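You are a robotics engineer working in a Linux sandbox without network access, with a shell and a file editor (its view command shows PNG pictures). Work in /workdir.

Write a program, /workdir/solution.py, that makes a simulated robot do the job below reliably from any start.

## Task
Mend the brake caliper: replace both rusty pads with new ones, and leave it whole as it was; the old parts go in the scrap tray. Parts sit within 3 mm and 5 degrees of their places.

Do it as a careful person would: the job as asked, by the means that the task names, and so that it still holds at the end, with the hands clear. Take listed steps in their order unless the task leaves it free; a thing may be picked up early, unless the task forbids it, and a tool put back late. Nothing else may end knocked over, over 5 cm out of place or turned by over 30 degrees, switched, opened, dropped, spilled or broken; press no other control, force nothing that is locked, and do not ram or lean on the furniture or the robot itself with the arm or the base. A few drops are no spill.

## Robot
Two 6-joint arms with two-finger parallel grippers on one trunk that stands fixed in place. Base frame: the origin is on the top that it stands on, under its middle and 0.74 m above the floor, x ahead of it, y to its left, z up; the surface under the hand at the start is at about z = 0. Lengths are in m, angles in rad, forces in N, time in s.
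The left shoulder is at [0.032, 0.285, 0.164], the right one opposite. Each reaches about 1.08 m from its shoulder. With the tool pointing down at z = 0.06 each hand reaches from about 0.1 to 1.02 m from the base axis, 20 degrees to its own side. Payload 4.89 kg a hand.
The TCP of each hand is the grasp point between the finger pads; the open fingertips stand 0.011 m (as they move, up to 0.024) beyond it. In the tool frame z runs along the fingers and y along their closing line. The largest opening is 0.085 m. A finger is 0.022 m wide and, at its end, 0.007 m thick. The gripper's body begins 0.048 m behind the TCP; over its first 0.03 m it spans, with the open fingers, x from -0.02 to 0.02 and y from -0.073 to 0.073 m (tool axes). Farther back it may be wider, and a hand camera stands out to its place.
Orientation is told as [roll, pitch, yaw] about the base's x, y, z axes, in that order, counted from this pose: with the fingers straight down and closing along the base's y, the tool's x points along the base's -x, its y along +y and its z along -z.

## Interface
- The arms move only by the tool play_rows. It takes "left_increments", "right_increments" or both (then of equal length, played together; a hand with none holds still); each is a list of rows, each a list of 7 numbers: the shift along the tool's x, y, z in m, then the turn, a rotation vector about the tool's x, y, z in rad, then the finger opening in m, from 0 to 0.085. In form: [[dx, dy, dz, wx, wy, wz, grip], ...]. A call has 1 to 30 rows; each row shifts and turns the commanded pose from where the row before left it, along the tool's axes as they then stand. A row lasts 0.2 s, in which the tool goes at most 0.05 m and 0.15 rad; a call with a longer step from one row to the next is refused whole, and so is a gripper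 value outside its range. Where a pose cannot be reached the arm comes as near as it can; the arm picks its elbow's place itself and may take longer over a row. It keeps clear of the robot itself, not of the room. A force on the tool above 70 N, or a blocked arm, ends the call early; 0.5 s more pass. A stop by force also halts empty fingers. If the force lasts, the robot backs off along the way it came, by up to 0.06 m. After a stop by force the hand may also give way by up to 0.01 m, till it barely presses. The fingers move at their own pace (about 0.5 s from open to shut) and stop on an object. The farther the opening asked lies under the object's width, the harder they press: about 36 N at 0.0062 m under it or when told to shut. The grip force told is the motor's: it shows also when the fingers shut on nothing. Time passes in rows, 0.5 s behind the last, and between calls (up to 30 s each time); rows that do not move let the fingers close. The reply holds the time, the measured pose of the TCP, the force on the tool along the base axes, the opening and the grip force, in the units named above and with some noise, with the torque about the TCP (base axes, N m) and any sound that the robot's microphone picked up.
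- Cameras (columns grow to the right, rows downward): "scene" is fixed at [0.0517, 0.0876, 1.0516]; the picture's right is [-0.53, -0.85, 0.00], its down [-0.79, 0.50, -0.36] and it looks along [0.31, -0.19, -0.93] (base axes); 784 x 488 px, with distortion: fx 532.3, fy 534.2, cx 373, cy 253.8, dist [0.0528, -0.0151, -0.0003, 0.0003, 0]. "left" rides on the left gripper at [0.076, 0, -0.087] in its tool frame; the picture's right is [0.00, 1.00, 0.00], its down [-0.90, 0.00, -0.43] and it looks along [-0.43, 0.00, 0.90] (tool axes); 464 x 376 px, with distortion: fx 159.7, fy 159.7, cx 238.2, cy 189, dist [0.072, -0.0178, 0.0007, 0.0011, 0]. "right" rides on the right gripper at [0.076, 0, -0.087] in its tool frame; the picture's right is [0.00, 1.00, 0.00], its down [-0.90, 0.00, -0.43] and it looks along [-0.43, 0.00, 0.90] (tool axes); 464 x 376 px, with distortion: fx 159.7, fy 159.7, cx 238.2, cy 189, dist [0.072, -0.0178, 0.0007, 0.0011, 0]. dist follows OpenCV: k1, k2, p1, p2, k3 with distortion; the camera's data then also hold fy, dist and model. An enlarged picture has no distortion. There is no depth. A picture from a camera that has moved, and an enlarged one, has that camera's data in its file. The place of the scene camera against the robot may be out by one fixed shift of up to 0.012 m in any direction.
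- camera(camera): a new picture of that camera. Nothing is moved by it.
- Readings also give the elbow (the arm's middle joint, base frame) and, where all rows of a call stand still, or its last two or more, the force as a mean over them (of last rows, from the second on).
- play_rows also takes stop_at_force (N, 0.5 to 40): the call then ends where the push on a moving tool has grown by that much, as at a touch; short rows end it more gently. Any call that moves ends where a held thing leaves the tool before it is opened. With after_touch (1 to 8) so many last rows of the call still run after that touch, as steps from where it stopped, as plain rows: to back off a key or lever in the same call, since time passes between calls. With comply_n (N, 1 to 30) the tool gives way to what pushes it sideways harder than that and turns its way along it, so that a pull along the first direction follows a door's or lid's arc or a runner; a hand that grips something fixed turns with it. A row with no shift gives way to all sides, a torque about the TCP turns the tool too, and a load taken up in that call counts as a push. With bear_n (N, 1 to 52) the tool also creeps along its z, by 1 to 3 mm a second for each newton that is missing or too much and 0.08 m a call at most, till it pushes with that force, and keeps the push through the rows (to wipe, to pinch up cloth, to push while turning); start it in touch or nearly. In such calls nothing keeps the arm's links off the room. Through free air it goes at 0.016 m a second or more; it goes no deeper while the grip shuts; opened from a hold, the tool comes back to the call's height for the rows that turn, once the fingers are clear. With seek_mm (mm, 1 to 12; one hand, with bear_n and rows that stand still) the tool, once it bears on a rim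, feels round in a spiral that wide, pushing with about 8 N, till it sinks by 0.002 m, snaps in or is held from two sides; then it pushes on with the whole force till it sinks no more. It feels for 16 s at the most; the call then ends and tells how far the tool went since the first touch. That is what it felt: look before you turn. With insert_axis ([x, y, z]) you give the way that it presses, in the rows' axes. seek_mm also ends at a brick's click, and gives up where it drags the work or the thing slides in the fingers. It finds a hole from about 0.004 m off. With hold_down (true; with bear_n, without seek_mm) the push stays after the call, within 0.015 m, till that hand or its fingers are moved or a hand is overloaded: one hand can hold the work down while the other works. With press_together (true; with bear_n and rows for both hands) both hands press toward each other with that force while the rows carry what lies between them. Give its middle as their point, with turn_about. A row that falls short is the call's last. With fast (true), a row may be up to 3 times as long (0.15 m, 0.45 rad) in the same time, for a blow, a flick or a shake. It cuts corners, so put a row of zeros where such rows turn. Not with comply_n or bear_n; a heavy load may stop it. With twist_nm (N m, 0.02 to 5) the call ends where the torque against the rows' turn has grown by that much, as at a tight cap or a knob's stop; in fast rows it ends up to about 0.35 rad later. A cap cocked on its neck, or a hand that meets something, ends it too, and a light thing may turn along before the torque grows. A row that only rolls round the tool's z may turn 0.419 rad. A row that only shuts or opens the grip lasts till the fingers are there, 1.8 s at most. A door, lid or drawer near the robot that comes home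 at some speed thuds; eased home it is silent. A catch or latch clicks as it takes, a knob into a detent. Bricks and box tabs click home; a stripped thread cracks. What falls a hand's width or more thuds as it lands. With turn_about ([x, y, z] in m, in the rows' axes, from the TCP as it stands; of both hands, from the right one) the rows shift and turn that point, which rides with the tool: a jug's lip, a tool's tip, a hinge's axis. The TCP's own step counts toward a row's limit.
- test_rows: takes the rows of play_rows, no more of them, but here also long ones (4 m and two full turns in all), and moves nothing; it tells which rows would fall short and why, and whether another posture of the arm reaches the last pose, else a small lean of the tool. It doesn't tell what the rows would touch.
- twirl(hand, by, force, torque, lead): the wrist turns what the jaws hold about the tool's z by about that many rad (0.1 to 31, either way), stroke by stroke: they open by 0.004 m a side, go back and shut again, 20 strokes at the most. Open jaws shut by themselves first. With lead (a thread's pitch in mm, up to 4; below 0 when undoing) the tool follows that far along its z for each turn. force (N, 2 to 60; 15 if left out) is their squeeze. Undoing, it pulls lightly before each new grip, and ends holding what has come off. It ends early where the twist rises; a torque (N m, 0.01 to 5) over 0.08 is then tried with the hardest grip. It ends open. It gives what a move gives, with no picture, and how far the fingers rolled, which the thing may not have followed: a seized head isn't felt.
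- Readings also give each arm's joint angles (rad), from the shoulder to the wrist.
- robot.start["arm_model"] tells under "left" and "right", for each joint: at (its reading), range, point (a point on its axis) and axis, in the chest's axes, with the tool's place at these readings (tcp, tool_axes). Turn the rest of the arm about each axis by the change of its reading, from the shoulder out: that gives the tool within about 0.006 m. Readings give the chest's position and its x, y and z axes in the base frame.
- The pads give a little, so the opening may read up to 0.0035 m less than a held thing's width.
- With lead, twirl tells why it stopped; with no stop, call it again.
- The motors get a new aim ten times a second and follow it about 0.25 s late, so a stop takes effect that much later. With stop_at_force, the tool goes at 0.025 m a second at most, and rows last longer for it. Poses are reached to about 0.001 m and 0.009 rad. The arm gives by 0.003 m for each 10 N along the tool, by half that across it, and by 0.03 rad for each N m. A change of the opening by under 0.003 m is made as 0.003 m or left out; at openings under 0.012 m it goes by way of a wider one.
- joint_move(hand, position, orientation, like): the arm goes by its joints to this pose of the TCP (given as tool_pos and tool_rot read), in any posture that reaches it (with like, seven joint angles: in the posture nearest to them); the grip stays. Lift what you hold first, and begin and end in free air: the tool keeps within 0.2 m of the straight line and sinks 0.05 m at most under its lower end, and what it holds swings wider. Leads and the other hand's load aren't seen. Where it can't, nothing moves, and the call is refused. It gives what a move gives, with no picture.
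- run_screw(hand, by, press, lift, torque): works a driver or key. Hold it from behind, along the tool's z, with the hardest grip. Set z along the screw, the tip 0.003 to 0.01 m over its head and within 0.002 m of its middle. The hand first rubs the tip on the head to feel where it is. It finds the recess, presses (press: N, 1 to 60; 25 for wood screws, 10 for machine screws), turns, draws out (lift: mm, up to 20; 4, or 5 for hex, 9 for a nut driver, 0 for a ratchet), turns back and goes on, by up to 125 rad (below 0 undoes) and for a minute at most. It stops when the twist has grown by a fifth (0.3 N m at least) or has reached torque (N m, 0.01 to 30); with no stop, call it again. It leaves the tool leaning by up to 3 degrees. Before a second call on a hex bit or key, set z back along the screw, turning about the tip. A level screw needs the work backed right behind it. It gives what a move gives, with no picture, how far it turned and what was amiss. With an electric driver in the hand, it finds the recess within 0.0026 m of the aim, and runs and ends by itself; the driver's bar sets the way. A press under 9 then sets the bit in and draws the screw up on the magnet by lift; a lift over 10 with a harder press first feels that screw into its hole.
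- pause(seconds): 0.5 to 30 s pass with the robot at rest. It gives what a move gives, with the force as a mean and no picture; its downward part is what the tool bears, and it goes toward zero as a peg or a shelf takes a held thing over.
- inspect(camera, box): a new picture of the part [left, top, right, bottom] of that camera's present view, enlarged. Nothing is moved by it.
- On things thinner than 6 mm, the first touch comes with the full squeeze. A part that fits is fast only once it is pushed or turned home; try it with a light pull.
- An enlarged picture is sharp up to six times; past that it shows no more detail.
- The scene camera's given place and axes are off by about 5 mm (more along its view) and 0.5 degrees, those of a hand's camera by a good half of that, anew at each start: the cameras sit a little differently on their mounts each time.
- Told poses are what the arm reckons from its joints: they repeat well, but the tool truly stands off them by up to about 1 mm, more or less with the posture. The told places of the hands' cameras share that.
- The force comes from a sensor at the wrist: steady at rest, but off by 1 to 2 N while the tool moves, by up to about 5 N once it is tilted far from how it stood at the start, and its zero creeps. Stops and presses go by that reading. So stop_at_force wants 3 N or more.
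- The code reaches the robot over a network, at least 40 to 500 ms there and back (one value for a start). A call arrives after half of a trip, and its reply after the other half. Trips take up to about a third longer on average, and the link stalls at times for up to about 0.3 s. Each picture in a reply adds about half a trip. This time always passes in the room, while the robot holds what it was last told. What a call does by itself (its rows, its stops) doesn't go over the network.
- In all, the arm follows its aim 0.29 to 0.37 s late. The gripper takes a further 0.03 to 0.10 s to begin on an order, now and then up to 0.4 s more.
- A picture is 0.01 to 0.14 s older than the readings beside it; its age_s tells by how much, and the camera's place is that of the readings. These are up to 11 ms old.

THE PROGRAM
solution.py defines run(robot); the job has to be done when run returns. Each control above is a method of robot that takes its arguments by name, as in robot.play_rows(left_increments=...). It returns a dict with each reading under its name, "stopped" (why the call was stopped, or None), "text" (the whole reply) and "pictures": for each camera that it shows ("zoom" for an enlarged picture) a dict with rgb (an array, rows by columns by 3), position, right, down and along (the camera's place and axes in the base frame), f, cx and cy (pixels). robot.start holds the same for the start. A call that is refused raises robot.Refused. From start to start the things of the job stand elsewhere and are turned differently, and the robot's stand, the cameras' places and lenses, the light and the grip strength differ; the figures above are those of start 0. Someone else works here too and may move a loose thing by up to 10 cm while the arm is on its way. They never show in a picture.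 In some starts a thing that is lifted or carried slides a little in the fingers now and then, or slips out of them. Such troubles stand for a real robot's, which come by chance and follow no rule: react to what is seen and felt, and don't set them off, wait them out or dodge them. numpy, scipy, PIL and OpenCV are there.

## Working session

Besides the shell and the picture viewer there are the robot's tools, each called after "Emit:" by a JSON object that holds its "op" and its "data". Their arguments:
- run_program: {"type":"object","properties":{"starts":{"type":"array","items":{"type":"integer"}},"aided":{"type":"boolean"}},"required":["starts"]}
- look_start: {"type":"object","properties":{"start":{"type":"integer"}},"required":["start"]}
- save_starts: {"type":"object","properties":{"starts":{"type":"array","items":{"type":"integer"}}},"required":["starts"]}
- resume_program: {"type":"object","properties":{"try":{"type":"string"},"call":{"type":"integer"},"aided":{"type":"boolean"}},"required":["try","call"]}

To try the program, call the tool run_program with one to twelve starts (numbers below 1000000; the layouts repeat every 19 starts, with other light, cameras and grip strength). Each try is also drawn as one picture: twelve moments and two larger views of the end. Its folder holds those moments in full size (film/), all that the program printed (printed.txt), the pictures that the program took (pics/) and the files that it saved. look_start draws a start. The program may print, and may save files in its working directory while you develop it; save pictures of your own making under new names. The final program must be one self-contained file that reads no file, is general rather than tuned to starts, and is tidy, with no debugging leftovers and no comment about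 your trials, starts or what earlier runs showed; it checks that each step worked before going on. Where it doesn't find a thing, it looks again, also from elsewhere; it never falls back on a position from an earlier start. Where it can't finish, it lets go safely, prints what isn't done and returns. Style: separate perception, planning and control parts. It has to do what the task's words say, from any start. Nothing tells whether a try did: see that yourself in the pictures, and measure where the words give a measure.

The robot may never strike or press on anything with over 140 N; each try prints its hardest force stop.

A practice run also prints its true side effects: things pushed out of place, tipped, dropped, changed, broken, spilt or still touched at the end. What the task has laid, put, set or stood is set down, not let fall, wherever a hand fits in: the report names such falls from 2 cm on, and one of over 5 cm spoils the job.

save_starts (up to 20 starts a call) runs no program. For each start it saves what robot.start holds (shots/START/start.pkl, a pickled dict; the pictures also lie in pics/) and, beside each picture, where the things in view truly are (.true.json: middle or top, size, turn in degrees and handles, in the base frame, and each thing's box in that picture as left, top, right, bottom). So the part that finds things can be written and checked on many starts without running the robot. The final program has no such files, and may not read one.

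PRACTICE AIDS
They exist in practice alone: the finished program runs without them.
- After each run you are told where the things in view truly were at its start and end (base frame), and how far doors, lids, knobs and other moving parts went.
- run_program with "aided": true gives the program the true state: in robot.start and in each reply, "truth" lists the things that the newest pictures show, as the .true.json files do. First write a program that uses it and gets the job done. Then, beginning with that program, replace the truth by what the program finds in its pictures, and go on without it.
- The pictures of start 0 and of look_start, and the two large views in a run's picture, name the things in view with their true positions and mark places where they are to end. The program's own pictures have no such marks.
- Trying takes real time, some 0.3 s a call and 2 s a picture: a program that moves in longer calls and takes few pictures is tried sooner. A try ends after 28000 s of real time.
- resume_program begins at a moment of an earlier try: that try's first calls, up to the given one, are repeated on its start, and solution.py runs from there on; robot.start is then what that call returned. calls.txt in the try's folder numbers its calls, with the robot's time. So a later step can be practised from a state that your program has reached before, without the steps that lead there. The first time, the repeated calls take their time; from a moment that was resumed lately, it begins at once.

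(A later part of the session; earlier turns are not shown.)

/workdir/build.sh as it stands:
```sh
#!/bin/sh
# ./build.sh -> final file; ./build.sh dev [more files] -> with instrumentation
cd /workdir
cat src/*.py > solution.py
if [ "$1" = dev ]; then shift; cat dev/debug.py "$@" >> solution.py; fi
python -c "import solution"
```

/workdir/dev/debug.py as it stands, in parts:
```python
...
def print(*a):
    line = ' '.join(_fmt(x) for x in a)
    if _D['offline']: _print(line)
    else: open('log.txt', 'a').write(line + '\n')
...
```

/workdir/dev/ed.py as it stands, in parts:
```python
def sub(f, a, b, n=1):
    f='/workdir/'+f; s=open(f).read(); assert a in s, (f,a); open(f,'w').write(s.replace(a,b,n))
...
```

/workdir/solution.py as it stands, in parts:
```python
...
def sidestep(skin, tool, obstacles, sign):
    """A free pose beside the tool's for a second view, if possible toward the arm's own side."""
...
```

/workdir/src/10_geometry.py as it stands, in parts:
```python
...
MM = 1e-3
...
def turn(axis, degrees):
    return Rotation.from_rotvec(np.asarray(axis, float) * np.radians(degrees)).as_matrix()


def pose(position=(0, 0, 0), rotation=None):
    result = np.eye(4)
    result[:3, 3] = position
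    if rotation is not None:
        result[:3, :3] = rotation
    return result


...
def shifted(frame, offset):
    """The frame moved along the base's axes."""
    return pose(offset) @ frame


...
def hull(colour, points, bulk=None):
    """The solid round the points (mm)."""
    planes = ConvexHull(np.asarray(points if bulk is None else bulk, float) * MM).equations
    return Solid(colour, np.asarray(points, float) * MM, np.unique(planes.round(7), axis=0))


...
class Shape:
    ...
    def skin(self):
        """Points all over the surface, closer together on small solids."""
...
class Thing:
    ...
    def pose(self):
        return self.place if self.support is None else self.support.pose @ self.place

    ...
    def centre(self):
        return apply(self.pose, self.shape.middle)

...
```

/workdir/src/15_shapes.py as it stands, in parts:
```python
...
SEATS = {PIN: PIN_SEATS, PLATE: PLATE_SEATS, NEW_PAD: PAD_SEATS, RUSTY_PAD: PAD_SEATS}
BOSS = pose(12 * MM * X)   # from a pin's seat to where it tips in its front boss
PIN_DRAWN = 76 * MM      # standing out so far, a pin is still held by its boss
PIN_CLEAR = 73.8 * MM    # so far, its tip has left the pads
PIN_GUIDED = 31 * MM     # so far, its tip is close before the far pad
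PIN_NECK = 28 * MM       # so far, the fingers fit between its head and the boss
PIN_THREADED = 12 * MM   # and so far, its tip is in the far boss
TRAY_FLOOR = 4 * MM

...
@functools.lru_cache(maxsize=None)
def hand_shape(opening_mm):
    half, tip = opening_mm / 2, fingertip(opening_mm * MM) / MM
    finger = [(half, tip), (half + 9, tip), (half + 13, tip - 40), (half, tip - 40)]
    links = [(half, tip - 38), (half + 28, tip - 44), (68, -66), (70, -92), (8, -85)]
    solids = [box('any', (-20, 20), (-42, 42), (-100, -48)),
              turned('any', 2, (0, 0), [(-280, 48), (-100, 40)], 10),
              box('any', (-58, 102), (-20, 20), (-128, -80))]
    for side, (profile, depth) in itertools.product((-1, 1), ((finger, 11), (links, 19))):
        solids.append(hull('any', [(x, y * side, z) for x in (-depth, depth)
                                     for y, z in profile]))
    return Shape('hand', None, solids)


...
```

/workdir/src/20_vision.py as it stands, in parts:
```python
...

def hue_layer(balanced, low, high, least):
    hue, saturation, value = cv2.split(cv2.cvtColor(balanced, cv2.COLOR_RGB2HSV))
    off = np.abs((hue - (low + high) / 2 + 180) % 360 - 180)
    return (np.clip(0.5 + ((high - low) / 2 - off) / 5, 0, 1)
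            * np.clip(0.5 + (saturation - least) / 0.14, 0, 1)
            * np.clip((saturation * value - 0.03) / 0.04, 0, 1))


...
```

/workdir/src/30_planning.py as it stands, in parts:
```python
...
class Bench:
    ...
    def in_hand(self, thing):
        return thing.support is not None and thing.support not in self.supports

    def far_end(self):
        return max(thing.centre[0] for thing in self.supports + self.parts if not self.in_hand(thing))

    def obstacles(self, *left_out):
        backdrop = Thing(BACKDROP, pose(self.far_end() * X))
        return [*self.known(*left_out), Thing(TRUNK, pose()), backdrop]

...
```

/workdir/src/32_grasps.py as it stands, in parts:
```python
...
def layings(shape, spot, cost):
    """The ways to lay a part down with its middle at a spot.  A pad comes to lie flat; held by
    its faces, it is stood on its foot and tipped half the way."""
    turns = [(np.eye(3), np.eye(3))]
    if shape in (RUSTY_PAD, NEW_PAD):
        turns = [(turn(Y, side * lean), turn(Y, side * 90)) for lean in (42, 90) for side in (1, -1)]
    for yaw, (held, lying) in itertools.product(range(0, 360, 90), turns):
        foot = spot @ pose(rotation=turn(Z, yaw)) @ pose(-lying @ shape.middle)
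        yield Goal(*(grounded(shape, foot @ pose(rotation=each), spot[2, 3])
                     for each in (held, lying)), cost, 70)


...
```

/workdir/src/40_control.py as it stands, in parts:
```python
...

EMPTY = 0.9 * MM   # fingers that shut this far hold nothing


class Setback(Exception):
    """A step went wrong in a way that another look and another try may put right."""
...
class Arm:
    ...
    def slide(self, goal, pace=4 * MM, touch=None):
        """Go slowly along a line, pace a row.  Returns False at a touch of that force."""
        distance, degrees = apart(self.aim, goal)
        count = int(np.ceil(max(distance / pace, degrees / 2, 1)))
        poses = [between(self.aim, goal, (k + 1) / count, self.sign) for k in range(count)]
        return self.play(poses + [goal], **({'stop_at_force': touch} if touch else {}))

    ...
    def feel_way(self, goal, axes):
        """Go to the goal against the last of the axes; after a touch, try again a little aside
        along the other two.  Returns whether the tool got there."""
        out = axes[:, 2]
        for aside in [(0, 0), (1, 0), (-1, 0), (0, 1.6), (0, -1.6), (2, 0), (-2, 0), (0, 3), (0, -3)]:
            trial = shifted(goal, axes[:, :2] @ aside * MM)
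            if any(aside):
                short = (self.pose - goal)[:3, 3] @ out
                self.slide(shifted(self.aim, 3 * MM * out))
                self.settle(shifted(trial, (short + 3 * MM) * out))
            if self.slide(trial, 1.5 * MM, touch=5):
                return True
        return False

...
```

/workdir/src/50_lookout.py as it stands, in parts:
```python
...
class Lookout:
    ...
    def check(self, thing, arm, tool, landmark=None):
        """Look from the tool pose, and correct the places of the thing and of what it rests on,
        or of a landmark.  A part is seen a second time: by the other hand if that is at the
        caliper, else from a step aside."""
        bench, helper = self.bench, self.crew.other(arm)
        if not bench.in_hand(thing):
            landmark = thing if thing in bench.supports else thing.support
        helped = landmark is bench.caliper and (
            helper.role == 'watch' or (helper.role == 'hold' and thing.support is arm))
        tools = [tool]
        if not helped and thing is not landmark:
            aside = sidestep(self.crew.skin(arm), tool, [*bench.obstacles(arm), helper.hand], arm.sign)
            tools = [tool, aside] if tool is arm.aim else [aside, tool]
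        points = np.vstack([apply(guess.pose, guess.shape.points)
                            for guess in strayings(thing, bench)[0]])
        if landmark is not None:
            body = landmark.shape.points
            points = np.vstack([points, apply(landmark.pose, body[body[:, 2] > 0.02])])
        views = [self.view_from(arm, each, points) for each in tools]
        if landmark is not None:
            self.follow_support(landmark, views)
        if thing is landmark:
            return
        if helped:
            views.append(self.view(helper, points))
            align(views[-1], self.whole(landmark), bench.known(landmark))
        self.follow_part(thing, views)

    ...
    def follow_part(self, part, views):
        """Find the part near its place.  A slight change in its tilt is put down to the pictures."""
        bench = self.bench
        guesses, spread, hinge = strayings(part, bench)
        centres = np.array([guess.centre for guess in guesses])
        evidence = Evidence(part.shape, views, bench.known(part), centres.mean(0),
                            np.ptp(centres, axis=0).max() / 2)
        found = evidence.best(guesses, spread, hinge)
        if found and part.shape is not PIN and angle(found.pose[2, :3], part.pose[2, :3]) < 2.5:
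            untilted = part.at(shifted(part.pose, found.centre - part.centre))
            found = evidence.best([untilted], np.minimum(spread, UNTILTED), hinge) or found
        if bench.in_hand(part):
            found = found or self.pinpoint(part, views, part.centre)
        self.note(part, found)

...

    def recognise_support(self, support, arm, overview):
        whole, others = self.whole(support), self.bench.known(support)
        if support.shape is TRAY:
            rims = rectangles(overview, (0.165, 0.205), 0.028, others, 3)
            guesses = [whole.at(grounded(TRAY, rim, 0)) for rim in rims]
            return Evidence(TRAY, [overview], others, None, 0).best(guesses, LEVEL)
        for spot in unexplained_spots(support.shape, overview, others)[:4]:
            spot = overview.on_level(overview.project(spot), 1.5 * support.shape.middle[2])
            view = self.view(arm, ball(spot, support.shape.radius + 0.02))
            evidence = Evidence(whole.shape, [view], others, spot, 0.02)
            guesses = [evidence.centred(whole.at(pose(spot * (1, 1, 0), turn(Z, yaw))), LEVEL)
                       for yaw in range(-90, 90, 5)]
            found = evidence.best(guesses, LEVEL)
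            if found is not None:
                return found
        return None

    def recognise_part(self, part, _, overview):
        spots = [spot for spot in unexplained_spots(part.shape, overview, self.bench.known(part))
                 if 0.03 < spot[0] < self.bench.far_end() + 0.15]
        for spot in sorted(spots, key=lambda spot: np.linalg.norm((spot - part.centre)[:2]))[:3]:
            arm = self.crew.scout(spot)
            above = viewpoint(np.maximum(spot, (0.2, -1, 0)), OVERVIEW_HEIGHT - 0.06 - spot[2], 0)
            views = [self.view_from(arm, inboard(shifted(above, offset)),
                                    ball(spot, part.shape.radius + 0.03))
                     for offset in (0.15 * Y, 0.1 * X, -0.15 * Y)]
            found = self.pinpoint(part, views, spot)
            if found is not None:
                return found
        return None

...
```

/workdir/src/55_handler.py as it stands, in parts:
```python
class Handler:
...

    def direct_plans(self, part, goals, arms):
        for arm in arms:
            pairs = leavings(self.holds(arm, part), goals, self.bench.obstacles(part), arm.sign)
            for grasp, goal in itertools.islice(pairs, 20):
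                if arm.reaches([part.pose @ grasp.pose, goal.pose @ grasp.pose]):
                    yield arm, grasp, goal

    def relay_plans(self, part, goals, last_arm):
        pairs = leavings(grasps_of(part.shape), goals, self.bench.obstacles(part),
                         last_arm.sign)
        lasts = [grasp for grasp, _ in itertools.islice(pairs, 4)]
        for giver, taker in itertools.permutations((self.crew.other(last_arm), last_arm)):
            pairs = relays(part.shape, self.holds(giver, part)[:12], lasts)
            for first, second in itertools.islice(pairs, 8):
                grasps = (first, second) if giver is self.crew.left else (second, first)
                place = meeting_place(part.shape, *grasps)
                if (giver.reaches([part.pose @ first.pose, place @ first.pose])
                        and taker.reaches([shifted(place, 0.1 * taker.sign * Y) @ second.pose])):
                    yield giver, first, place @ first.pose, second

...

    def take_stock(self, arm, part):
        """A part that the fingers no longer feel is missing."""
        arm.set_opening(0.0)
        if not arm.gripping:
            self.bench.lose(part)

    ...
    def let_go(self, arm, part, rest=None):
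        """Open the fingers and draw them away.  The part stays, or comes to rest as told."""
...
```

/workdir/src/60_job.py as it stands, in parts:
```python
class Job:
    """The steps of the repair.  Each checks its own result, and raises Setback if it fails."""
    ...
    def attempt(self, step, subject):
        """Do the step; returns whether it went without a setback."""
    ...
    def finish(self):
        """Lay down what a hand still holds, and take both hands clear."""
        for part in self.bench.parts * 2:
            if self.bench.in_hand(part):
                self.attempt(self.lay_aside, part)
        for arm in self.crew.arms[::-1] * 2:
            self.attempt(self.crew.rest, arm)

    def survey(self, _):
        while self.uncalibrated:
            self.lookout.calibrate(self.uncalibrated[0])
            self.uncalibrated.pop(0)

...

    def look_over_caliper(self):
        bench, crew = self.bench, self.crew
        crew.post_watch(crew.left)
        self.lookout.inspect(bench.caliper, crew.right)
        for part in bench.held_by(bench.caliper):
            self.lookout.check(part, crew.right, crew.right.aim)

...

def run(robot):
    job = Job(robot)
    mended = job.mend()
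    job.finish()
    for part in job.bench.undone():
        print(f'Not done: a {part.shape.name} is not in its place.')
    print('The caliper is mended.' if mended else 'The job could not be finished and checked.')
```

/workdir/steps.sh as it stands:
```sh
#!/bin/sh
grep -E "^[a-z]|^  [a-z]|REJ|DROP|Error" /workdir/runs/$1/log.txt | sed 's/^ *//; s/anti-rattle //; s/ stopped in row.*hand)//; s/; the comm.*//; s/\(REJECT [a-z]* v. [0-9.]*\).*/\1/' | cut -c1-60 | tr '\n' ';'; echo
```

```bash
cd /workdir && PYTHONPATH=dev python - <<'E'
from ed import *
sub('src/30_planning.py', '''    def far_end(self):
        return max(thing.centre[0] for thing in self.supports + self.parts if not self.in_hand(thing))
''', '''    def far_end(self):
        """How far ahead of the robot the farthest thing of the job rests."""
        resting = itertools.filterfalse(self.in_hand, self.supports + self.parts)
        return max(thing.centre[0] for thing in resting)
''')
sub('src/32_grasps.py', '''        turns = [(turn(Y, side * lean), turn(Y, side * 90)) for lean in (42, 90) for side in (1, -1)]
''', '''        turns = [(turn(Y, side * lean), turn(Y, side * 90))
                 for lean in (42, 90) for side in (1, -1)]
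''')
sub('src/40_control.py', '''        for aside in [(0, 0), (1, 0), (-1, 0), (0, 1.6), (0, -1.6), (2, 0), (-2, 0), (0, 3), (0, -3)]:
''', '''        for aside in ASIDES:
''')
sub('src/40_control.py', '''EMPTY = 0.9 * MM   # fingers that shut this far hold nothing
''', '''EMPTY = 0.9 * MM   # fingers that shut this far hold nothing
# Where to try, one after the other, for a way in (mm from where it should be).
ASIDES = [(0, 0), (1, 0), (-1, 0), (0, 1.6), (0, -1.6), (2, 0), (-2, 0), (0, 3), (0, -3)]
''')
sub('src/50_lookout.py', '''            aside = sidestep(self.crew.skin(arm), tool, [*bench.obstacles(arm), helper.hand], arm.sign)
''', '''            obstacles = [*bench.obstacles(arm), helper.hand]
            aside = sidestep(self.crew.skin(arm), tool, obstacles, arm.sign)
''')
sub('src/50_lookout.py', '''"""Find the part near its place.  A slight change in its tilt is put down to the pictures."""''',
 '''"""Find the part near its place.  A slight change of tilt is put down to the pictures."""''')
sub('src/10_geometry.py', '''def pose(position=(0, 0, 0), rotation=None):
''', '''def pose(position=(0, 0, 0), rotation=None):
    """The frame at that position with those axes."""
''')
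sub('src/15_shapes.py', '''def hand_shape(opening_mm):
''', '''def hand_shape(opening_mm):
    """The gripper with its camera and wrist, in the tool's frame."""
''')
sub('src/15_shapes.py', '''        solids.append(hull('any', [(x, y * side, z) for x in (-depth, depth)
                                     for y, z in profile]))
''', '''        solids.append(hull('any', [(x, y * side, z) for x in (-depth, depth) for y, z in profile]))
''')
sub('src/15_shapes.py', '''BOSS = pose(12 * MM * X)   # from a pin's seat to where it tips in its front boss
PIN_DRAWN = 76 * MM      # standing out so far, a pin is still held by its boss
PIN_CLEAR = 73.8 * MM    # so far, its tip has left the pads
PIN_GUIDED = 31 * MM     # so far, its tip is close before the far pad
PIN_NECK = 28 * MM       # so far, the fingers fit between its head and the boss
PIN_THREADED = 12 * MM   # and so far, its tip is in the far boss
''', '''BOSS = pose(12 * MM * X)   # from a pin's seat to where it tips in its front boss
PIN_DRAWN = 76 * MM        # standing out so far, a pin is still held by its boss
PIN_CLEAR = 73.8 * MM      # so far, its tip has left the pads
PIN_GUIDED = 31 * MM       # so far, its tip is close before the far pad
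PIN_NECK = 28 * MM         # so far, the fingers fit between its head and the boss
PIN_THREADED = 12 * MM     # and so far, its tip is in the far boss
''')
sub('src/20_vision.py', '''def hue_layer(balanced, low, high, least):
''', '''def hue_layer(balanced, low, high, least):
    """How surely (0 to 1) each pixel has a hue in that range and at least that saturation."""
''')
sub('src/50_lookout.py', '''    def recognise_support(self, support, arm, overview):
''', '''    def recognise_support(self, support, arm, overview):
        """The caliper, the stand or the tray as the overview and a closer look show it; or None."""
''')
sub('src/50_lookout.py', '''    def recognise_part(self, part, _, overview):
''', '''    def recognise_part(self, part, _, overview):
        """The part, if views from three sides show it where the overview has its paint; or None."""
''')
sub('src/55_handler.py', '''    def direct_plans(self, part, goals, arms):
''', '''    def direct_plans(self, part, goals, arms):
        """Ways for one arm alone, best first: the arm, its grasp and the goal."""
''')
sub('src/55_handler.py', '''    def relay_plans(self, part, goals, last_arm):
''', '''    def relay_plans(self, part, goals, last_arm):
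        """Ways to hand the part over: the giver, its grasp, its pose for the offer, and the
        taker's grasp."""
''')
sub('src/55_handler.py', '''    def take_stock(self, arm, part):
''', '''    def lower(self, part):
        """Lower a held part straight down onto whatever is there, and leave it."""
        arm = part.support
        arm.slide(shifted(arm.aim, -part.foot * Z), touch=4)
        self.let_go(arm, part)

    def take_stock(self, arm, part):
''')
sub('src/60_job.py', '''        for part in self.bench.parts * 2:
            if self.bench.in_hand(part):
                self.attempt(self.lay_aside, part)
''', '''        for step in (self.lay_aside, self.lay_aside, self.handler.lower):
            for part in filter(self.bench.in_hand, self.bench.parts):
                self.attempt(step, part)
''')
sub('src/60_job.py', '''    def survey(self, _):
''', '''    def survey(self, _):
        """Measure the caliper, and with it the mounts of the cameras on the hands."""
''')
sub('src/60_job.py', '''    def look_over_caliper(self):
''', '''    def look_over_caliper(self):
        """See with both cameras where each part in the caliper sits."""
''')
sub('src/60_job.py', '''def run(robot):
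    job = Job(robot)
''', '''def run(robot):
    """Mend the caliper, take the hands clear, and say how it stands."""
    job = Job(robot)
''')
sub('src/60_job.py', '''print(f'Not done: a {part.shape.name} is not in its place.')''', '''print(f'Not done: one {part.shape.name} is not in its place.')''')
E
./build.sh && awk 'length>100{print FILENAME":"FNR": "$0}' src/*.py; grep -n -B3 -A3 '^# ====' solution.py | head -70; tail -c 300 solution.py | cat -A | tail -4
```

```text
19-from scipy.spatial import ConvexHull
20-from scipy.spatial.transform import Rotation
21-
22:# ==========================================================================================
23-# Geometry: poses (4 x 4 matrices, metres, degrees) and the shapes of the things
24:# ==========================================================================================
25-
26-MM = 1e-3
27-X, Y, Z = np.eye(3)
--
306-    return Thing(hand_shape(round(opening / MM)), tool)
307-
308-
309:# ==========================================================================================
310-# Perception: pictures, colours, and fitting the shapes to them
311:# ==========================================================================================
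312-
313-# Hue range and least saturation of the paints, with the bench taken as grey.
314-HUES = {'red': (-16, 8, 0.36), 'rust': (8.5, 24, 0.26), 'wood': (24, 41, 0.25),
--
720-    return (line[:, :-2 * half_gap] + 0.1) * (line[:, 2 * half_gap:] + 0.1)
721-
722-
723:# ==========================================================================================
724-# Planning: what is known, what to do next, where to grip, where to put, and which way to go
725:# ==========================================================================================
726-
727-DOWN = np.diag([-1.0, 1.0, -1.0])   # the tool's axes at roll, pitch and yaw zero
728-WIDEST = 0.085
--
1141-    return None
1142-
1143-
1144:# ==========================================================================================
1145-# Control: moving one arm, and both without getting in each other's way
1146:# ==========================================================================================
1147-
1148-EMPTY = 0.9 * MM   # fingers that shut this far hold nothing
1149-# Where to try, one after the other, for a way in (mm from where it should be).
--
1440-            raise Setback('the left hand has no hold on the caliper')
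1441-
1442-
1443:# ==========================================================================================
1444-# The job: looking for the things, and the steps of the repair
1445:# ==========================================================================================
1446-
1447-OVERVIEW_HEIGHT = 0.45
1448-
    job.finish()$
    for part in job.bench.undone():$
        print(f'Not done: one {part.shape.name} is not in its place.')$
    print('The caliper is mended.' if mended else 'The job could not be finished and checked.')$
```

```bash
cd /workdir && ./build.sh dev && cp solution.py bak/s035.py
```

```text
(no output)
```

Emit:
{"op": "run_program", "data": {"starts": [400,401,402,403,404,405,406,407,408,409], "aided": false}}

```text
start 400: the program ran to its end; ended at 1124 s after 452 calls; force stops 0; side effects: none; picture: runs/035_start400/film.png
truly, at the start (base frame, m): new blue pad middle [0.304, -0.315, 0.054], turned -73.0 degrees; new blue pad middle [0.249, -0.332, 0.054], turned 107.0 degrees; anti-rattle plate middle [0.33, -0.06, 0.123], turned -90.0 degrees; retaining pin middle [0.324, -0.034, 0.119], turned -90.0 degrees; retaining pin middle [0.324, -0.086, 0.119], turned -90.0 degrees; rusty pad middle [0.353, -0.06, 0.096], turned -90.0 degrees; rusty pad middle [0.307, -0.06, 0.096], turned 90.0 degrees; scrap tray inside top [0.315, 0.195, 0.004], turned -90.0 degrees; leaflet middle [0.559, 0.016, 0.133], turned -100.0 degrees; pad stand middle [0.277, -0.324, 0.017], turned -73.0 degrees; four-piston caliper middle [0.33, -0.06, 0.065], turned -90.0 degrees; scrap tray middle [0.315, 0.195, 0.014], turned -90.0 degrees
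truly, at the end (base frame, m): new blue pad middle [0.349, -0.059, 0.096], turned -90.0 degrees; new blue pad middle [0.313, -0.061, 0.096], turned 90.0 degrees; anti-rattle plate middle [0.331, -0.06, 0.123], turned -90.0 degrees; retaining pin middle [0.325, -0.034, 0.12], turned -90.0 degrees; retaining pin middle [0.325, -0.086, 0.12], turned -90.0 degrees; rusty pad middle [0.284, 0.247, 0.008], turned 0.0 degrees; scrap tray inside top [0.314, 0.197, 0.004], turned -90.0 degrees; leaflet middle [0.559, 0.016, 0.133], turned -100.0 degrees
the left hand met something on its way down | the left arm stopped in row 19 (left hand): the held thing l | the left hand has lost what it held | the left hand has lost what it held | the left hand has lost what it held | The caliper is mended.

start 401: the program ran to its end; ended at 875 s after 395 calls; force stops 0; side effects: none; picture: runs/035_start401/film.png
truly, at the start (base frame, m): new blue pad middle [0.312, -0.158, 0.054], turned -88.0 degrees; new blue pad middle [0.254, -0.159, 0.054], turned 92.0 degrees; anti-rattle plate middle [0.28, 0.04, 0.123], turned -90.0 degrees; retaining pin middle [0.274, 0.066, 0.119], turned -90.0 degrees; retaining pin middle [0.274, 0.014, 0.119], turned -90.0 degrees; rusty pad middle [0.303, 0.04, 0.096], turned -90.0 degrees; rusty pad middle [0.257, 0.04, 0.096], turned 90.0 degrees; scrap tray inside top [0.265, 0.295, 0.004], turned -90.0 degrees; leaflet middle [0.489, 0.106, 0.133], turned -89.0 degrees; pad stand middle [0.283, -0.159, 0.017], turned -88.0 degrees
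truly, at the end (base frame, m): new blue pad middle [0.299, 0.04, 0.096], turned -90.0 degrees; new blue pad middle [0.263, 0.041, 0.096], turned 90.0 degrees; anti-rattle plate middle [0.281, 0.04, 0.123], turned -90.0 degrees; retaining pin middle [0.275, 0.066, 0.12], turned -90.0 degrees; retaining pin middle [0.275, 0.014, 0.12], turned -91.0 degrees; rusty pad middle [0.233, 0.252, 0.008], turned -2.0 degrees; rusty pad middle [0.267, 0.346, 0.008], turned 178.0 degrees; scrap tray inside top [0.265, 0.295, 0.004], turned -90.0 degrees; leaflet middle [0.489, 0.106, 0.133], turned -89.0 degrees
The caliper is mended.

start 402: the program ran to its end; ended at 905 s after 400 calls; force stops 0; side effects: none; picture: runs/035_start402/film.png
truly, at the start (base frame, m): new blue pad middle [0.25, -0.301, 0.054], turned -98.0 degrees; new blue pad middle [0.192, -0.293, 0.054], turned 82.0 degrees; anti-rattle plate middle [0.28, -0.06, 0.123], turned -90.0 degrees; retaining pin middle [0.274, -0.034, 0.119], turned -90.0 degrees; retaining pin middle [0.274, -0.086, 0.119], turned -90.0 degrees; rusty pad middle [0.303, -0.06, 0.096], turned -90.0 degrees; rusty pad middle [0.257, -0.06, 0.096], turned 90.0 degrees; leaflet middle [0.519, -0.167, 0.133], turned -77.0 degrees; firing order chart middle [0.861, -0.06, 0.133], turned 90.0 degrees; pad stand middle [0.221, -0.297, 0.017], turned -98.0 degrees
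truly, at the end (base frame, m): new blue pad middle [0.3, -0.061, 0.096], turned -90.0 degrees; new blue pad middle [0.264, -0.059, 0.096], turned 90.0 degrees; anti-rattle plate middle [0.281, -0.06, 0.123], turned -90.0 degrees; retaining pin middle [0.276, -0.034, 0.12], turned -90.0 degrees; retaining pin middle [0.276, -0.086, 0.12], turned -90.0 degrees; rusty pad middle [0.271, 0.15, 0.008], turned -90.0 degrees; rusty pad middle [0.234, 0.238, 0.008], turned -179.0 degrees; leaflet middle [0.519, -0.167, 0.133], turned -77.0 degrees
The caliper is mended.

start 403: the program ran to its end; ended at 1118 s after 483 calls; force stops 0; side effects: none; picture: runs/035_start403/film.png
truly, at the start (base frame, m): new blue pad middle [0.475, -0.228, 0.054], turned -122.0 degrees; new blue pad middle [0.426, -0.197, 0.054], turned 58.0 degrees; anti-rattle plate middle [0.38, 0.04, 0.123], turned -90.0 degrees; retaining pin middle [0.374, 0.066, 0.119], turned -90.0 degrees; retaining pin middle [0.374, 0.014, 0.119], turned -90.0 degrees; rusty pad middle [0.403, 0.04, 0.096], turned -90.0 degrees; rusty pad middle [0.357, 0.04, 0.096], turned 90.0 degrees; scrap tray inside top [0.365, 0.295, 0.004], turned -90.0 degrees; leaflet middle [0.617, 0.153, 0.133], turned -94.0 degrees; pad stand middle [0.451, -0.213, 0.017], turned -122.0 degrees; scrap tray middle [0.365, 0.295, 0.014], turned -90.0 degrees; four-piston caliper middle [0.38, 0.04, 0.065], turned -90.0 degrees
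truly, at the end (base frame, m): new blue pad middle [0.402, 0.04, 0.096], turned -90.0 degrees; new blue pad middle [0.366, 0.041, 0.096], turned 90.0 degrees; anti-rattle plate middle [0.383, 0.04, 0.123], turned -90.0 degrees; retaining pin middle [0.378, 0.066, 0.12], turned -90.0 degrees; retaining pin middle [0.378, 0.014, 0.12], turned -90.0 degrees; rusty pad middle [0.335, 0.34, 0.008], turned 0.0 degrees; rusty pad middle [0.367, 0.251, 0.008], turned 90.0 degrees; scrap tray inside top [0.365, 0.295, 0.004], turned -90.0 degrees; leaflet middle [0.617, 0.153, 0.133], turned -94.0 degrees; pad stand middle [0.449, -0.212, 0.017], turned -122.0 degrees; scrap tray middle [0.365, 0.295, 0.014], turned -90.0 degrees
the right arm stopped in row 4 (right hand): the held thing  | the pin has not gone home | the pin has not gone home | The caliper is mended.

start 404: the program ran to its end; ended at 877 s after 398 calls; force stops 0; side effects: none; picture: runs/035_start404/film.png
truly, at the start (base frame, m): new blue pad middle [0.424, -0.335, 0.054], turned -114.0 degrees; new blue pad middle [0.371, -0.311, 0.054], turned 66.0 degrees; anti-rattle plate middle [0.33, -0.06, 0.123], turned -90.0 degrees; retaining pin middle [0.324, -0.034, 0.119], turned -90.0 degrees; retaining pin middle [0.324, -0.086, 0.119], turned -90.0 degrees; rusty pad middle [0.353, -0.06, 0.096], turned -90.0 degrees; rusty pad middle [0.307, -0.06, 0.096], turned 90.0 degrees; scrap tray inside top [0.315, 0.195, 0.004], turned -90.0 degrees; leaflet middle [0.609, -0.051, 0.133], turned -86.0 degrees; pad stand middle [0.398, -0.323, 0.017], turned -114.0 degrees; four-piston caliper middle [0.33, -0.06, 0.065], turned -90.0 degrees; scrap tray middle [0.315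, 0.195, 0.014], turned -90.0 degrees
truly, at the end (base frame, m): new blue pad middle [0.35, -0.061, 0.096], turned -90.0 degrees; new blue pad middle [0.314, -0.06, 0.096], turned 90.0 degrees; anti-rattle plate middle [0.332, -0.061, 0.123], turned -90.0 degrees; retaining pin middle [0.326, -0.034, 0.12], turned -90.0 degrees; retaining pin middle [0.326, -0.086, 0.12], turned -90.0 degrees; rusty pad middle [0.347, 0.238, 0.008], turned 0.0 degrees; rusty pad middle [0.315, 0.15, 0.008], turned 89.0 degrees; scrap tray inside top [0.315, 0.195, 0.004], turned -90.0 degrees; leaflet middle [0.609, -0.051, 0.133], turned -86.0 degrees; pad stand middle [0.398, -0.323, 0.017], turned -114.0 degrees
The caliper is mended.

start 405: the program ran to its end; ended at 981 s after 401 calls; force stops 0; side effects: none; picture: runs/035_start405/film.png
truly, at the start (base frame, m): new blue pad middle [0.388, -0.231, 0.054], turned -110.0 degrees; new blue pad middle [0.334, -0.21, 0.054], turned 70.0 degrees; anti-rattle plate middle [0.28, -0.01, 0.123], turned -90.0 degrees; retaining pin middle [0.274, 0.016, 0.119], turned -90.0 degrees; retaining pin middle [0.274, -0.036, 0.119], turned -90.0 degrees; rusty pad middle [0.303, -0.01, 0.096], turned -90.0 degrees; rusty pad middle [0.257, -0.01, 0.096], turned 90.0 degrees; scrap tray inside top [0.265, 0.245, 0.004], turned -90.0 degrees; leaflet middle [0.574, -0.01, 0.133], turned -90.0 degrees; four-piston caliper middle [0.28, -0.01, 0.065], turned -90.0 degrees; scrap tray middle [0.265, 0.245, 0.014], turned -90.0 degrees; pad stand middle [0.361, -0.22, 0.017], turned -110.0 degrees; firing order chart middle [0.861, -0.01, 0.133], turned 90.0 degrees
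truly, at the end (base frame, m): new blue pad middle [0.301, -0.01, 0.096], turned -90.0 degrees; new blue pad middle [0.265, -0.01, 0.096], turned 90.0 degrees; anti-rattle plate middle [0.282, -0.01, 0.123], turned -90.0 degrees; retaining pin middle [0.277, 0.016, 0.12], turned -90.0 degrees; retaining pin middle [0.277, -0.036, 0.12], turned -90.0 degrees; rusty pad middle [0.232, 0.289, 0.008], turned 0.0 degrees; rusty pad middle [0.266, 0.201, 0.008], turned 90.0 degrees; scrap tray inside top [0.265, 0.245, 0.004], turned -90.0 degrees; leaflet middle [0.574, -0.01, 0.133], turned -90.0 degrees; pad stand middle [0.361, -0.22, 0.017], turned -111.0 degrees
The caliper is mended.

start 406: the program ran to its end; ended at 852 s after 401 calls; force stops 0; side effects: none; picture: runs/035_start406/film.png
truly, at the start (base frame, m): new blue pad middle [0.395, -0.234, 0.054], turned -111.0 degrees; new blue pad middle [0.34, -0.213, 0.054], turned 69.0 degrees; anti-rattle plate middle [0.33, 0.04, 0.123], turned -90.0 degrees; retaining pin middle [0.324, 0.066, 0.119], turned -90.0 degrees; retaining pin middle [0.324, 0.014, 0.119], turned -90.0 degrees; rusty pad middle [0.353, 0.04, 0.096], turned -90.0 degrees; rusty pad middle [0.307, 0.04, 0.096], turned 90.0 degrees; scrap tray inside top [0.315, 0.295, 0.004], turned -90.0 degrees; leaflet middle [0.569, 0.147, 0.133], turned -89.0 degrees; pad stand middle [0.367, -0.224, 0.017], turned -111.0 degrees; scrap tray middle [0.315, 0.295, 0.014], turned -90.0 degrees; four-piston caliper middle [0.33, 0.04, 0.065], turned -90.0 degrees
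truly, at the end (base frame, m): new blue pad middle [0.349, 0.039, 0.096], turned -90.0 degrees; new blue pad middle [0.314, 0.04, 0.096], turned 90.0 degrees; anti-rattle plate middle [0.331, 0.041, 0.123], turned -90.0 degrees; retaining pin middle [0.326, 0.066, 0.12], turned -90.0 degrees; retaining pin middle [0.326, 0.014, 0.12], turned -90.0 degrees; rusty pad middle [0.349, 0.247, 0.008], turned -1.0 degrees; rusty pad middle [0.285, 0.342, 0.008], turned 180.0 degrees; scrap tray inside top [0.315, 0.295, 0.004], turned -90.0 degrees; leaflet middle [0.569, 0.147, 0.133], turned -89.0 degrees; pad stand middle [0.367, -0.224, 0.017], turned -111.0 degrees
The caliper is mended.

start 407: the program ran to its end; ended at 931 s after 413 calls; force stops 0; side effects: none; picture: runs/035_start407/film.png
truly, at the start (base frame, m): new blue pad middle [0.326, -0.285, 0.054], turned -94.0 degrees; new blue pad middle [0.268, -0.282, 0.054], turned 86.0 degrees; anti-rattle plate middle [0.38, -0.06, 0.123], turned -90.0 degrees; retaining pin middle [0.374, -0.034, 0.119], turned -90.0 degrees; retaining pin middle [0.374, -0.086, 0.119], turned -90.0 degrees; rusty pad middle [0.403, -0.06, 0.096], turned -90.0 degrees; rusty pad middle [0.357, -0.06, 0.096], turned 90.0 degrees; scrap tray inside top [0.365, 0.195, 0.004], turned -90.0 degrees; leaflet middle [0.64, 0.057, 0.133], turned -88.0 degrees; four-piston caliper middle [0.38, -0.06, 0.065], turned -90.0 degrees; scrap tray middle [0.365, 0.195, 0.014], turned -90.0 degrees; pad stand middle [0.297, -0.283, 0.017], turned -94.0 degrees
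truly, at the end (base frame, m): new blue pad middle [0.398, -0.061, 0.096], turned -90.0 degrees; new blue pad middle [0.362, -0.061, 0.096], turned 90.0 degrees; anti-rattle plate middle [0.38, -0.061, 0.123], turned -90.0 degrees; retaining pin middle [0.374, -0.035, 0.12], turned -90.0 degrees; retaining pin middle [0.374, -0.087, 0.12], turned -90.0 degrees; rusty pad middle [0.336, 0.241, 0.008], turned 1.0 degrees; rusty pad middle [0.368, 0.15, 0.008], turned 91.0 degrees; scrap tray inside top [0.365, 0.195, 0.004], turned -90.0 degrees; leaflet middle [0.64, 0.057, 0.133], turned -88.0 degrees
The caliper is mended.

start 408: the program ran to its end; ended at 1093 s after 435 calls; force stops 0; side effects: none; picture: runs/035_start408/film.png
truly, at the start (base frame, m): new blue pad middle [0.379, -0.304, 0.054], turned -78.0 degrees; new blue pad middle [0.323, -0.316, 0.054], turned 102.0 degrees; anti-rattle plate middle [0.38, -0.11, 0.123], turned -90.0 degrees; retaining pin middle [0.374, -0.084, 0.119], turned -90.0 degrees; retaining pin middle [0.374, -0.136, 0.119], turned -90.0 degrees; rusty pad middle [0.403, -0.11, 0.096], turned -90.0 degrees; rusty pad middle [0.357, -0.11, 0.096], turned 90.0 degrees; scrap tray inside top [0.365, 0.145, 0.004], turned -90.0 degrees; leaflet middle [0.646, -0.019, 0.133], turned -87.0 degrees; four-piston caliper middle [0.38, -0.11, 0.065], turned -90.0 degrees; pad stand middle [0.351, -0.31, 0.017], turned -78.0 degrees; scrap tray middle [0.365, 0.145, 0.014], turned -90.0 degrees
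truly, at the end (base frame, m): new blue pad middle [0.399, -0.11, 0.096], turned -90.0 degrees; new blue pad middle [0.363, -0.11, 0.096], turned 90.0 degrees; anti-rattle plate middle [0.381, -0.11, 0.123], turned -90.0 degrees; retaining pin middle [0.375, -0.084, 0.12], turned -91.0 degrees; retaining pin middle [0.375, -0.136, 0.12], turned -90.0 degrees; rusty pad middle [0.334, 0.199, 0.008], turned 0.0 degrees; rusty pad middle [0.368, 0.099, 0.008], turned 90.0 degrees; scrap tray inside top [0.365, 0.145, 0.004], turned -90.0 degrees; leaflet middle [0.646, -0.019, 0.133], turned -87.0 degrees; four-piston caliper middle [0.381, -0.11, 0.065], turned -90.0 degrees; pad stand middle [0.351, -0.31, 0.017], turned -78.0 degrees
the left hand met something on its way down | the left hand met something on its way down | The caliper is mended.

start 409: the program ran to its end; ended at 911 s after 394 calls; force stops 0; side effects: none; picture: runs/035_start409/film.png
truly, at the start (base frame, m): new blue pad middle [0.226, -0.187, 0.054], turned -73.0 degrees; new blue pad middle [0.17, -0.204, 0.054], turned 107.0 degrees; anti-rattle plate middle [0.33, 0.04, 0.123], turned -90.0 degrees; retaining pin middle [0.324, 0.066, 0.119], turned -90.0 degrees; retaining pin middle [0.324, 0.014, 0.119], turned -90.0 degrees; rusty pad middle [0.353, 0.04, 0.096], turned -90.0 degrees; rusty pad middle [0.307, 0.04, 0.096], turned 90.0 degrees; scrap tray inside top [0.315, 0.295, 0.004], turned -90.0 degrees; leaflet middle [0.601, 0.088, 0.133], turned -87.0 degrees; four-piston caliper middle [0.33, 0.04, 0.065], turned -90.0 degrees; pad stand middle [0.198, -0.195, 0.017], turned -73.0 degrees
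truly, at the end (base frame, m): new blue pad middle [0.35, 0.039, 0.096], turned -90.0 degrees; new blue pad middle [0.314, 0.04, 0.096], turned 90.0 degrees; anti-rattle plate middle [0.331, 0.039, 0.123], turned -90.0 degrees; retaining pin middle [0.326, 0.065, 0.12], turned -90.0 degrees; retaining pin middle [0.325, 0.013, 0.12], turned -91.0 degrees; rusty pad middle [0.348, 0.243, 0.008], turned 0.0 degrees; rusty pad middle [0.284, 0.341, 0.008], turned -179.0 degrees; scrap tray inside top [0.315, 0.295, 0.004], turned -90.0 degrees; leaflet middle [0.601, 0.088, 0.133], turned -87.0 degrees
The caliper is mended.
```

```bash
cd /workdir; for s in 400 403 408; do ./steps.sh 035_start$s; done; awk '/^scrap/{f=1} /^seat/{f=0} f' runs/035_start400/log.txt | grep -v "fit caliper" | cut -c1-120 | sed 's/^ *//'; grep -A12 "^review" runs/035_start400/log.txt | cut -c1-100
```

```text
find: caliper;find: pad stand;find: scrap tray;survey: caliper;draw: pin;draw: pin;lay aside: plate;scrap: rusty pad;the left hand met something on its way down;find: caliper;the left arm: the held thing left the tool;the left hand has lost what it held;find: pad stand;find: scrap tray;the left hand has lost what it held;the left hand has lost what it held;the left hand has lost what it held;the left hand has lost what it held;154/416s REJECT scrap v1 0.24;the left hand has lost what it held;the left hand has lost what it held;the left hand has lost what it held;160/437s REJECT scrap v1 0.25;162/441s REJECT scrap v1 0.15;164/446s REJECT scrap v1 0.15;the scrap tray is nowhere to be seen;find: scrap tray;find: rusty pad;scrap: rusty pad;scrap: rusty pad;seat: new pad;seat: new pad;seat: plate;push home: pin;push home: pin;review: caliper;
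find: caliper;find: pad stand;find: scrap tray;survey: caliper;draw: pin;draw: pin;lay aside: plate;scrap: rusty pad;scrap: rusty pad;seat: new pad;seat: new pad;seat: plate;push home: pin;push home: pin;the right arm: the held thing left the tool;the pin has not gone home;push home: pin;the pin has not gone home;push home: pin;review: caliper;
find: caliper;find: pad stand;find: scrap tray;survey: caliper;draw: pin;draw: pin;lay aside: plate;scrap: rusty pad;scrap: rusty pad;the left hand met something on its way down;find: caliper;find: pad stand;find: scrap tray;scrap: rusty pad;the left hand met something on its way down;find: caliper;find: pad stand;find: scrap tray;scrap: rusty pad;seat: new pad;seat: new pad;seat: plate;push home: pin;push home: pin;review: caliper;
scrap: rusty pad
124/323s fit rusty v2 0.67/0.90 [-24.4 0.7 51.6] [0 0 0] 
131/339s left jaws 0>4.8 24N [-24.9 1.1 141] [-0.2 -0.1 -90.1] F [-0.6 -0.6 -0.3]
134/348s fit scrap v1 0.97/0.97 [-15 255 0] [0 0 0.1] 
137/361s touch left [285.2 224.9 112.3] F [-0.7 -1.5 -3.2]
the left hand met something on its way down
139/370s left jaws 0>5.2 24N [-45.1 284.4 227.3] [42.1 0.1 0] F [-1 -1.6 -3.1]
find: caliper
140/375s SOUND thud
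140/375s STOP the held thing left the tool; the comman left [516 271.7 406.9] F [-1.2 -0.5 -0.4]
140/375s FLY from [284.6 224.7 227] [42 0 0 55]
140/375s FLY via [284.6 224.7 407] [42 0 0 55]
140/375s FLY via [600 290 407] [0 0 0 55]
140/375s FLY via [600 290 380] [0 0 0 55]
140/375s FLY at [516 271.7 406.9] [11.5 0.4 0 55.1]
140/375s FLY [0.1 0 0 1.4 1.4 1.8 0.1] clock: 375.4 left_tool_pos: [0.516, 0.2717, 0.4069] left_tool_rot: [0.201, 0.00
the left arm stopped in row 19 (left hand): the held thing left the tool; the commanded pose is now the measured one
141/378s FLY from [516 271.7 406.9] [11.5 0.4 0 55.1]
141/378s FLY via [516 271.7 406.9] [11.5 0.4 0 55.1]
141/378s FLY via [600 290 400] [0 0 0 55.1]
141/378s FLY via [600 290 380] [0 0 0 55.1]
141/378s FLY at [600.1 290 379.7] [0.1 0.1 0 55.1]
141/378s FLY [0 0.1 0 1.4 1.5 1.6 0] clock: 377.9 left_tool_pos: [0.6001, 0.29, 0.3797] left_tool_rot: [0.002, 0.002, 
the left hand has lost what it held
find: pad stand
147/391s fit pad v1 0.86/0.90 [-53.1 -263.4 0] [0 0 17.4] 
find: scrap tray
149/401s FLY from [600 290 380] [0 0 0 55.1]
149/401s FLY via [600 290 403] [0 0 0 55.1]
149/401s FLY via [391.6 194.8 403] [0 0 0 55]
149/401s FLY via [391.6 194.8 363] [0 0 0 55]
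149/401s FLY at [391.2 195 362.5] [0.1 0.1 0 55.1]
149/401s FLY [0.3 -0.3 0 1.8 1.5 1.6 0.3] clock: 401.0 left_tool_pos: [0.3912, 0.195, 0.3625] left_tool_rot: [0.002, 0
the left hand has lost what it held
150/403s FLY from [391.6 194.8 363] [0 0 0 55]
150/403s FLY via [391.6 194.8 363] [0 0 0 55]
150/403s FLY via [296 220 363] [0 0 0 55]
150/403s FLY via [296 220 363] [0 0 0 55]
150/403s FLY at [295.7 219.7 362.7] [0.1 0.1 0 55.1]
150/403s FLY [0.3 -0.5 0 1.9 1.4 1.6 0.3] clock: 403.4 left_tool_pos: [0.2957, 0.2197, 0.3627] left_tool_rot: [0.002, 
the left hand has lost what it held
the left hand has lost what it held
152/412s FLY from [296 220 403] [0 0 0 55]
152/412s FLY via [296 220 403] [0 0 0 55]
152/412s FLY via [600 290 400] [0 0 0 55]
152/412s FLY via [600 290 380] [0 0 0 55]
152/412s FLY at [600.1 290.2 379.9] [0.1 0.1 0 55.1]
152/412s FLY [0 0.1 0 1.4 1.5 1.6 0] clock: 411.5 left_tool_pos: [0.6001, 0.2902, 0.3799] left_tool_rot: [0.002, 0.002
the left hand has lost what it held
154/416s REJECT scrap v1 0.24/0.24 [192.7 -101.8 0] [0 0 169.3] 
156/426s FLY from [600 290 380] [0 0 0 55]
156/426s FLY via [600 290 403] [0 0 0 55]
156/426s FLY via [296 290 403] [0 0 0 55]
156/426s FLY via [296 290 363] [0 0 0 55]
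156/426s FLY at [295.8 290.1 362.9] [0.1 0.1 0 55.1]
156/426s FLY [0 -0.6 0 1.9 1.3 1.6 0] clock: 426.4 left_tool_pos: [0.2958, 0.2901, 0.3629] left_tool_rot: [0.002, 0.00
the left hand has lost what it held
the left hand has lost what it held
158/434s FLY from [296 290 403] [0 0 0 55]
158/434s FLY via [296 290 403] [0 0 0 55]
158/434s FLY via [600 290 400] [0 0 0 55]
158/434s FLY via [600 290 380] [0 0 0 55]
158/434s FLY at [599.9 290.2 380.1] [0.1 0.1 0 55.1]
158/434s FLY [0 0.1 0 1.4 1.5 1.6 0] clock: 434.2 left_tool_pos: [0.5999, 0.2902, 0.3801] left_tool_rot: [0.002, 0.002
the left hand has lost what it held
160/437s REJECT scrap v1 0.25/0.25 [204.7 -27.8 0] [0 0 169] 
162/441s REJECT scrap v1 0.15/0.15 [-21.1 -207.7 0] [0 0 0] 
164/446s REJECT scrap v1 0.15/0.15 [116.6 -228 0] [0 0 169.8] 
the scrap tray is nowhere to be seen
165/448s left jaws 0>0.0 21N [270.3 350.4 380.1] [0.1 0.1 0.1] F [-0.8 0.2 0]
find: scrap tray
168/454s fit scrap v1 0.97/0.97 [-15 258.2 0] [0 0 -0.3] 
find: rusty pad
176/468s fit rusty v3 0.94/0.92 [74.2 583.2 6] [43.3 80.4 -45.1] 
scrap: rusty pad
182/486s fit rusty v2 0.89/0.74 [75 581.7 4.7] [43.6 80.3 -45.4] 
189/500s left jaws 0>75.9 25N [90.6 557.5 15.1] [-1.9 -0.9 -57.5] F [-0.5 -0.6 0.5]
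192/509s fit scrap v1 0.98/0.98 [-14.7 257.4 0] [0 0 -0.2] 
196/525s touch left [315.1 169.2 19.8] F [-0.1 0.1 -2.1]
197/527s left jaws 85>85.1 0N [-14.5 229.5 19.9] [-0.2 -0.1 -89.9] F [-0.4 0.1 0.3]
202/536s fit scrap v2 0.97/0.97 [-14.8 257.5 0] [0 0 -0.3] 
202/536s fit rusty v2 0.96/0.95 [-14.5 258.8 10.5] [68.9 69.5 -68.9] 
scrap: rusty pad
207/545s fit rusty v2 0.76/0.99 [23.9 0.6 51.2] [0 0 -179.8] 
211/557s left jaws 0>4.8 25N [23.9 0.5 141.6] [-0.1 -0.5 -89.7] F [-0.1 0.7 0.7]
214/566s fit scrap v1 0.96/0.96 [-15.7 257.5 0] [0 0 -0.1] 
218/585s touch left [284.3 228.6 77.6] F [-0.5 -1 -2.3]
220/588s left jaws 85>84.7 0N [-46.4 288.9 77.3] [42.4 0 0] F [-0.3 -1 0]
225/597s fit scrap v2 0.91/0.91 [-16.4 257.3 0] [0 0 -0.2] 
225/597s fit rusty v2 0.92/0.92 [-46.9 354 10.5] [69.2 69.3 -69.2] 
review: caliper
  433/1079s fit scrap v2 0.98/0.98 [-16.5 257 0] [0 0 -0.4] 
  433/1079s fit rusty v2 0.95/0.95 [-16.2 258.2 10.4] [68.9 69.5 -68.9] 
  437/1086s fit scrap v2 0.95/0.95 [-17 256.4 0] [0 0 -0.3] 
  437/1086s fit rusty v2 0.93/0.92 [-47.5 352.7 10.4] [69.4 69.2 -69.4] 
  440/1098s fit caliper v1 0.92/0.98 [331.6 -59.3 0] [0 0 -0.1] 
  441/1098s fit caliper v1 0.93/1.00 [331.5 -59.3 0] [0 0 -0.1] 
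  442/1098s fit anti-rattle v2 0.90/0.97 [-1 -0.2 111.7] [0 0 0.1] 
  443/1098s fit caliper v1 0.92/0.99 [331.6 -59.3 0] [0 0 -0.1] 
  444/1098s fit pin v2 0.65/0.65 [-50.3 -25.8 119.5] [0 2.1 -1.3] 
  445/1098s fit caliper v1 0.91/0.96 [331.6 -59.3 0] [0 0 -0.1] 
  446/1098s fit pin v2 0.75/0.71 [-50.9 26.1 118.8] [0 -0.9 -0.4] 
  447/1098s fit caliper v1 0.93/1.00 [331.5 -59.3 0] [0 0 -0.1] 
```

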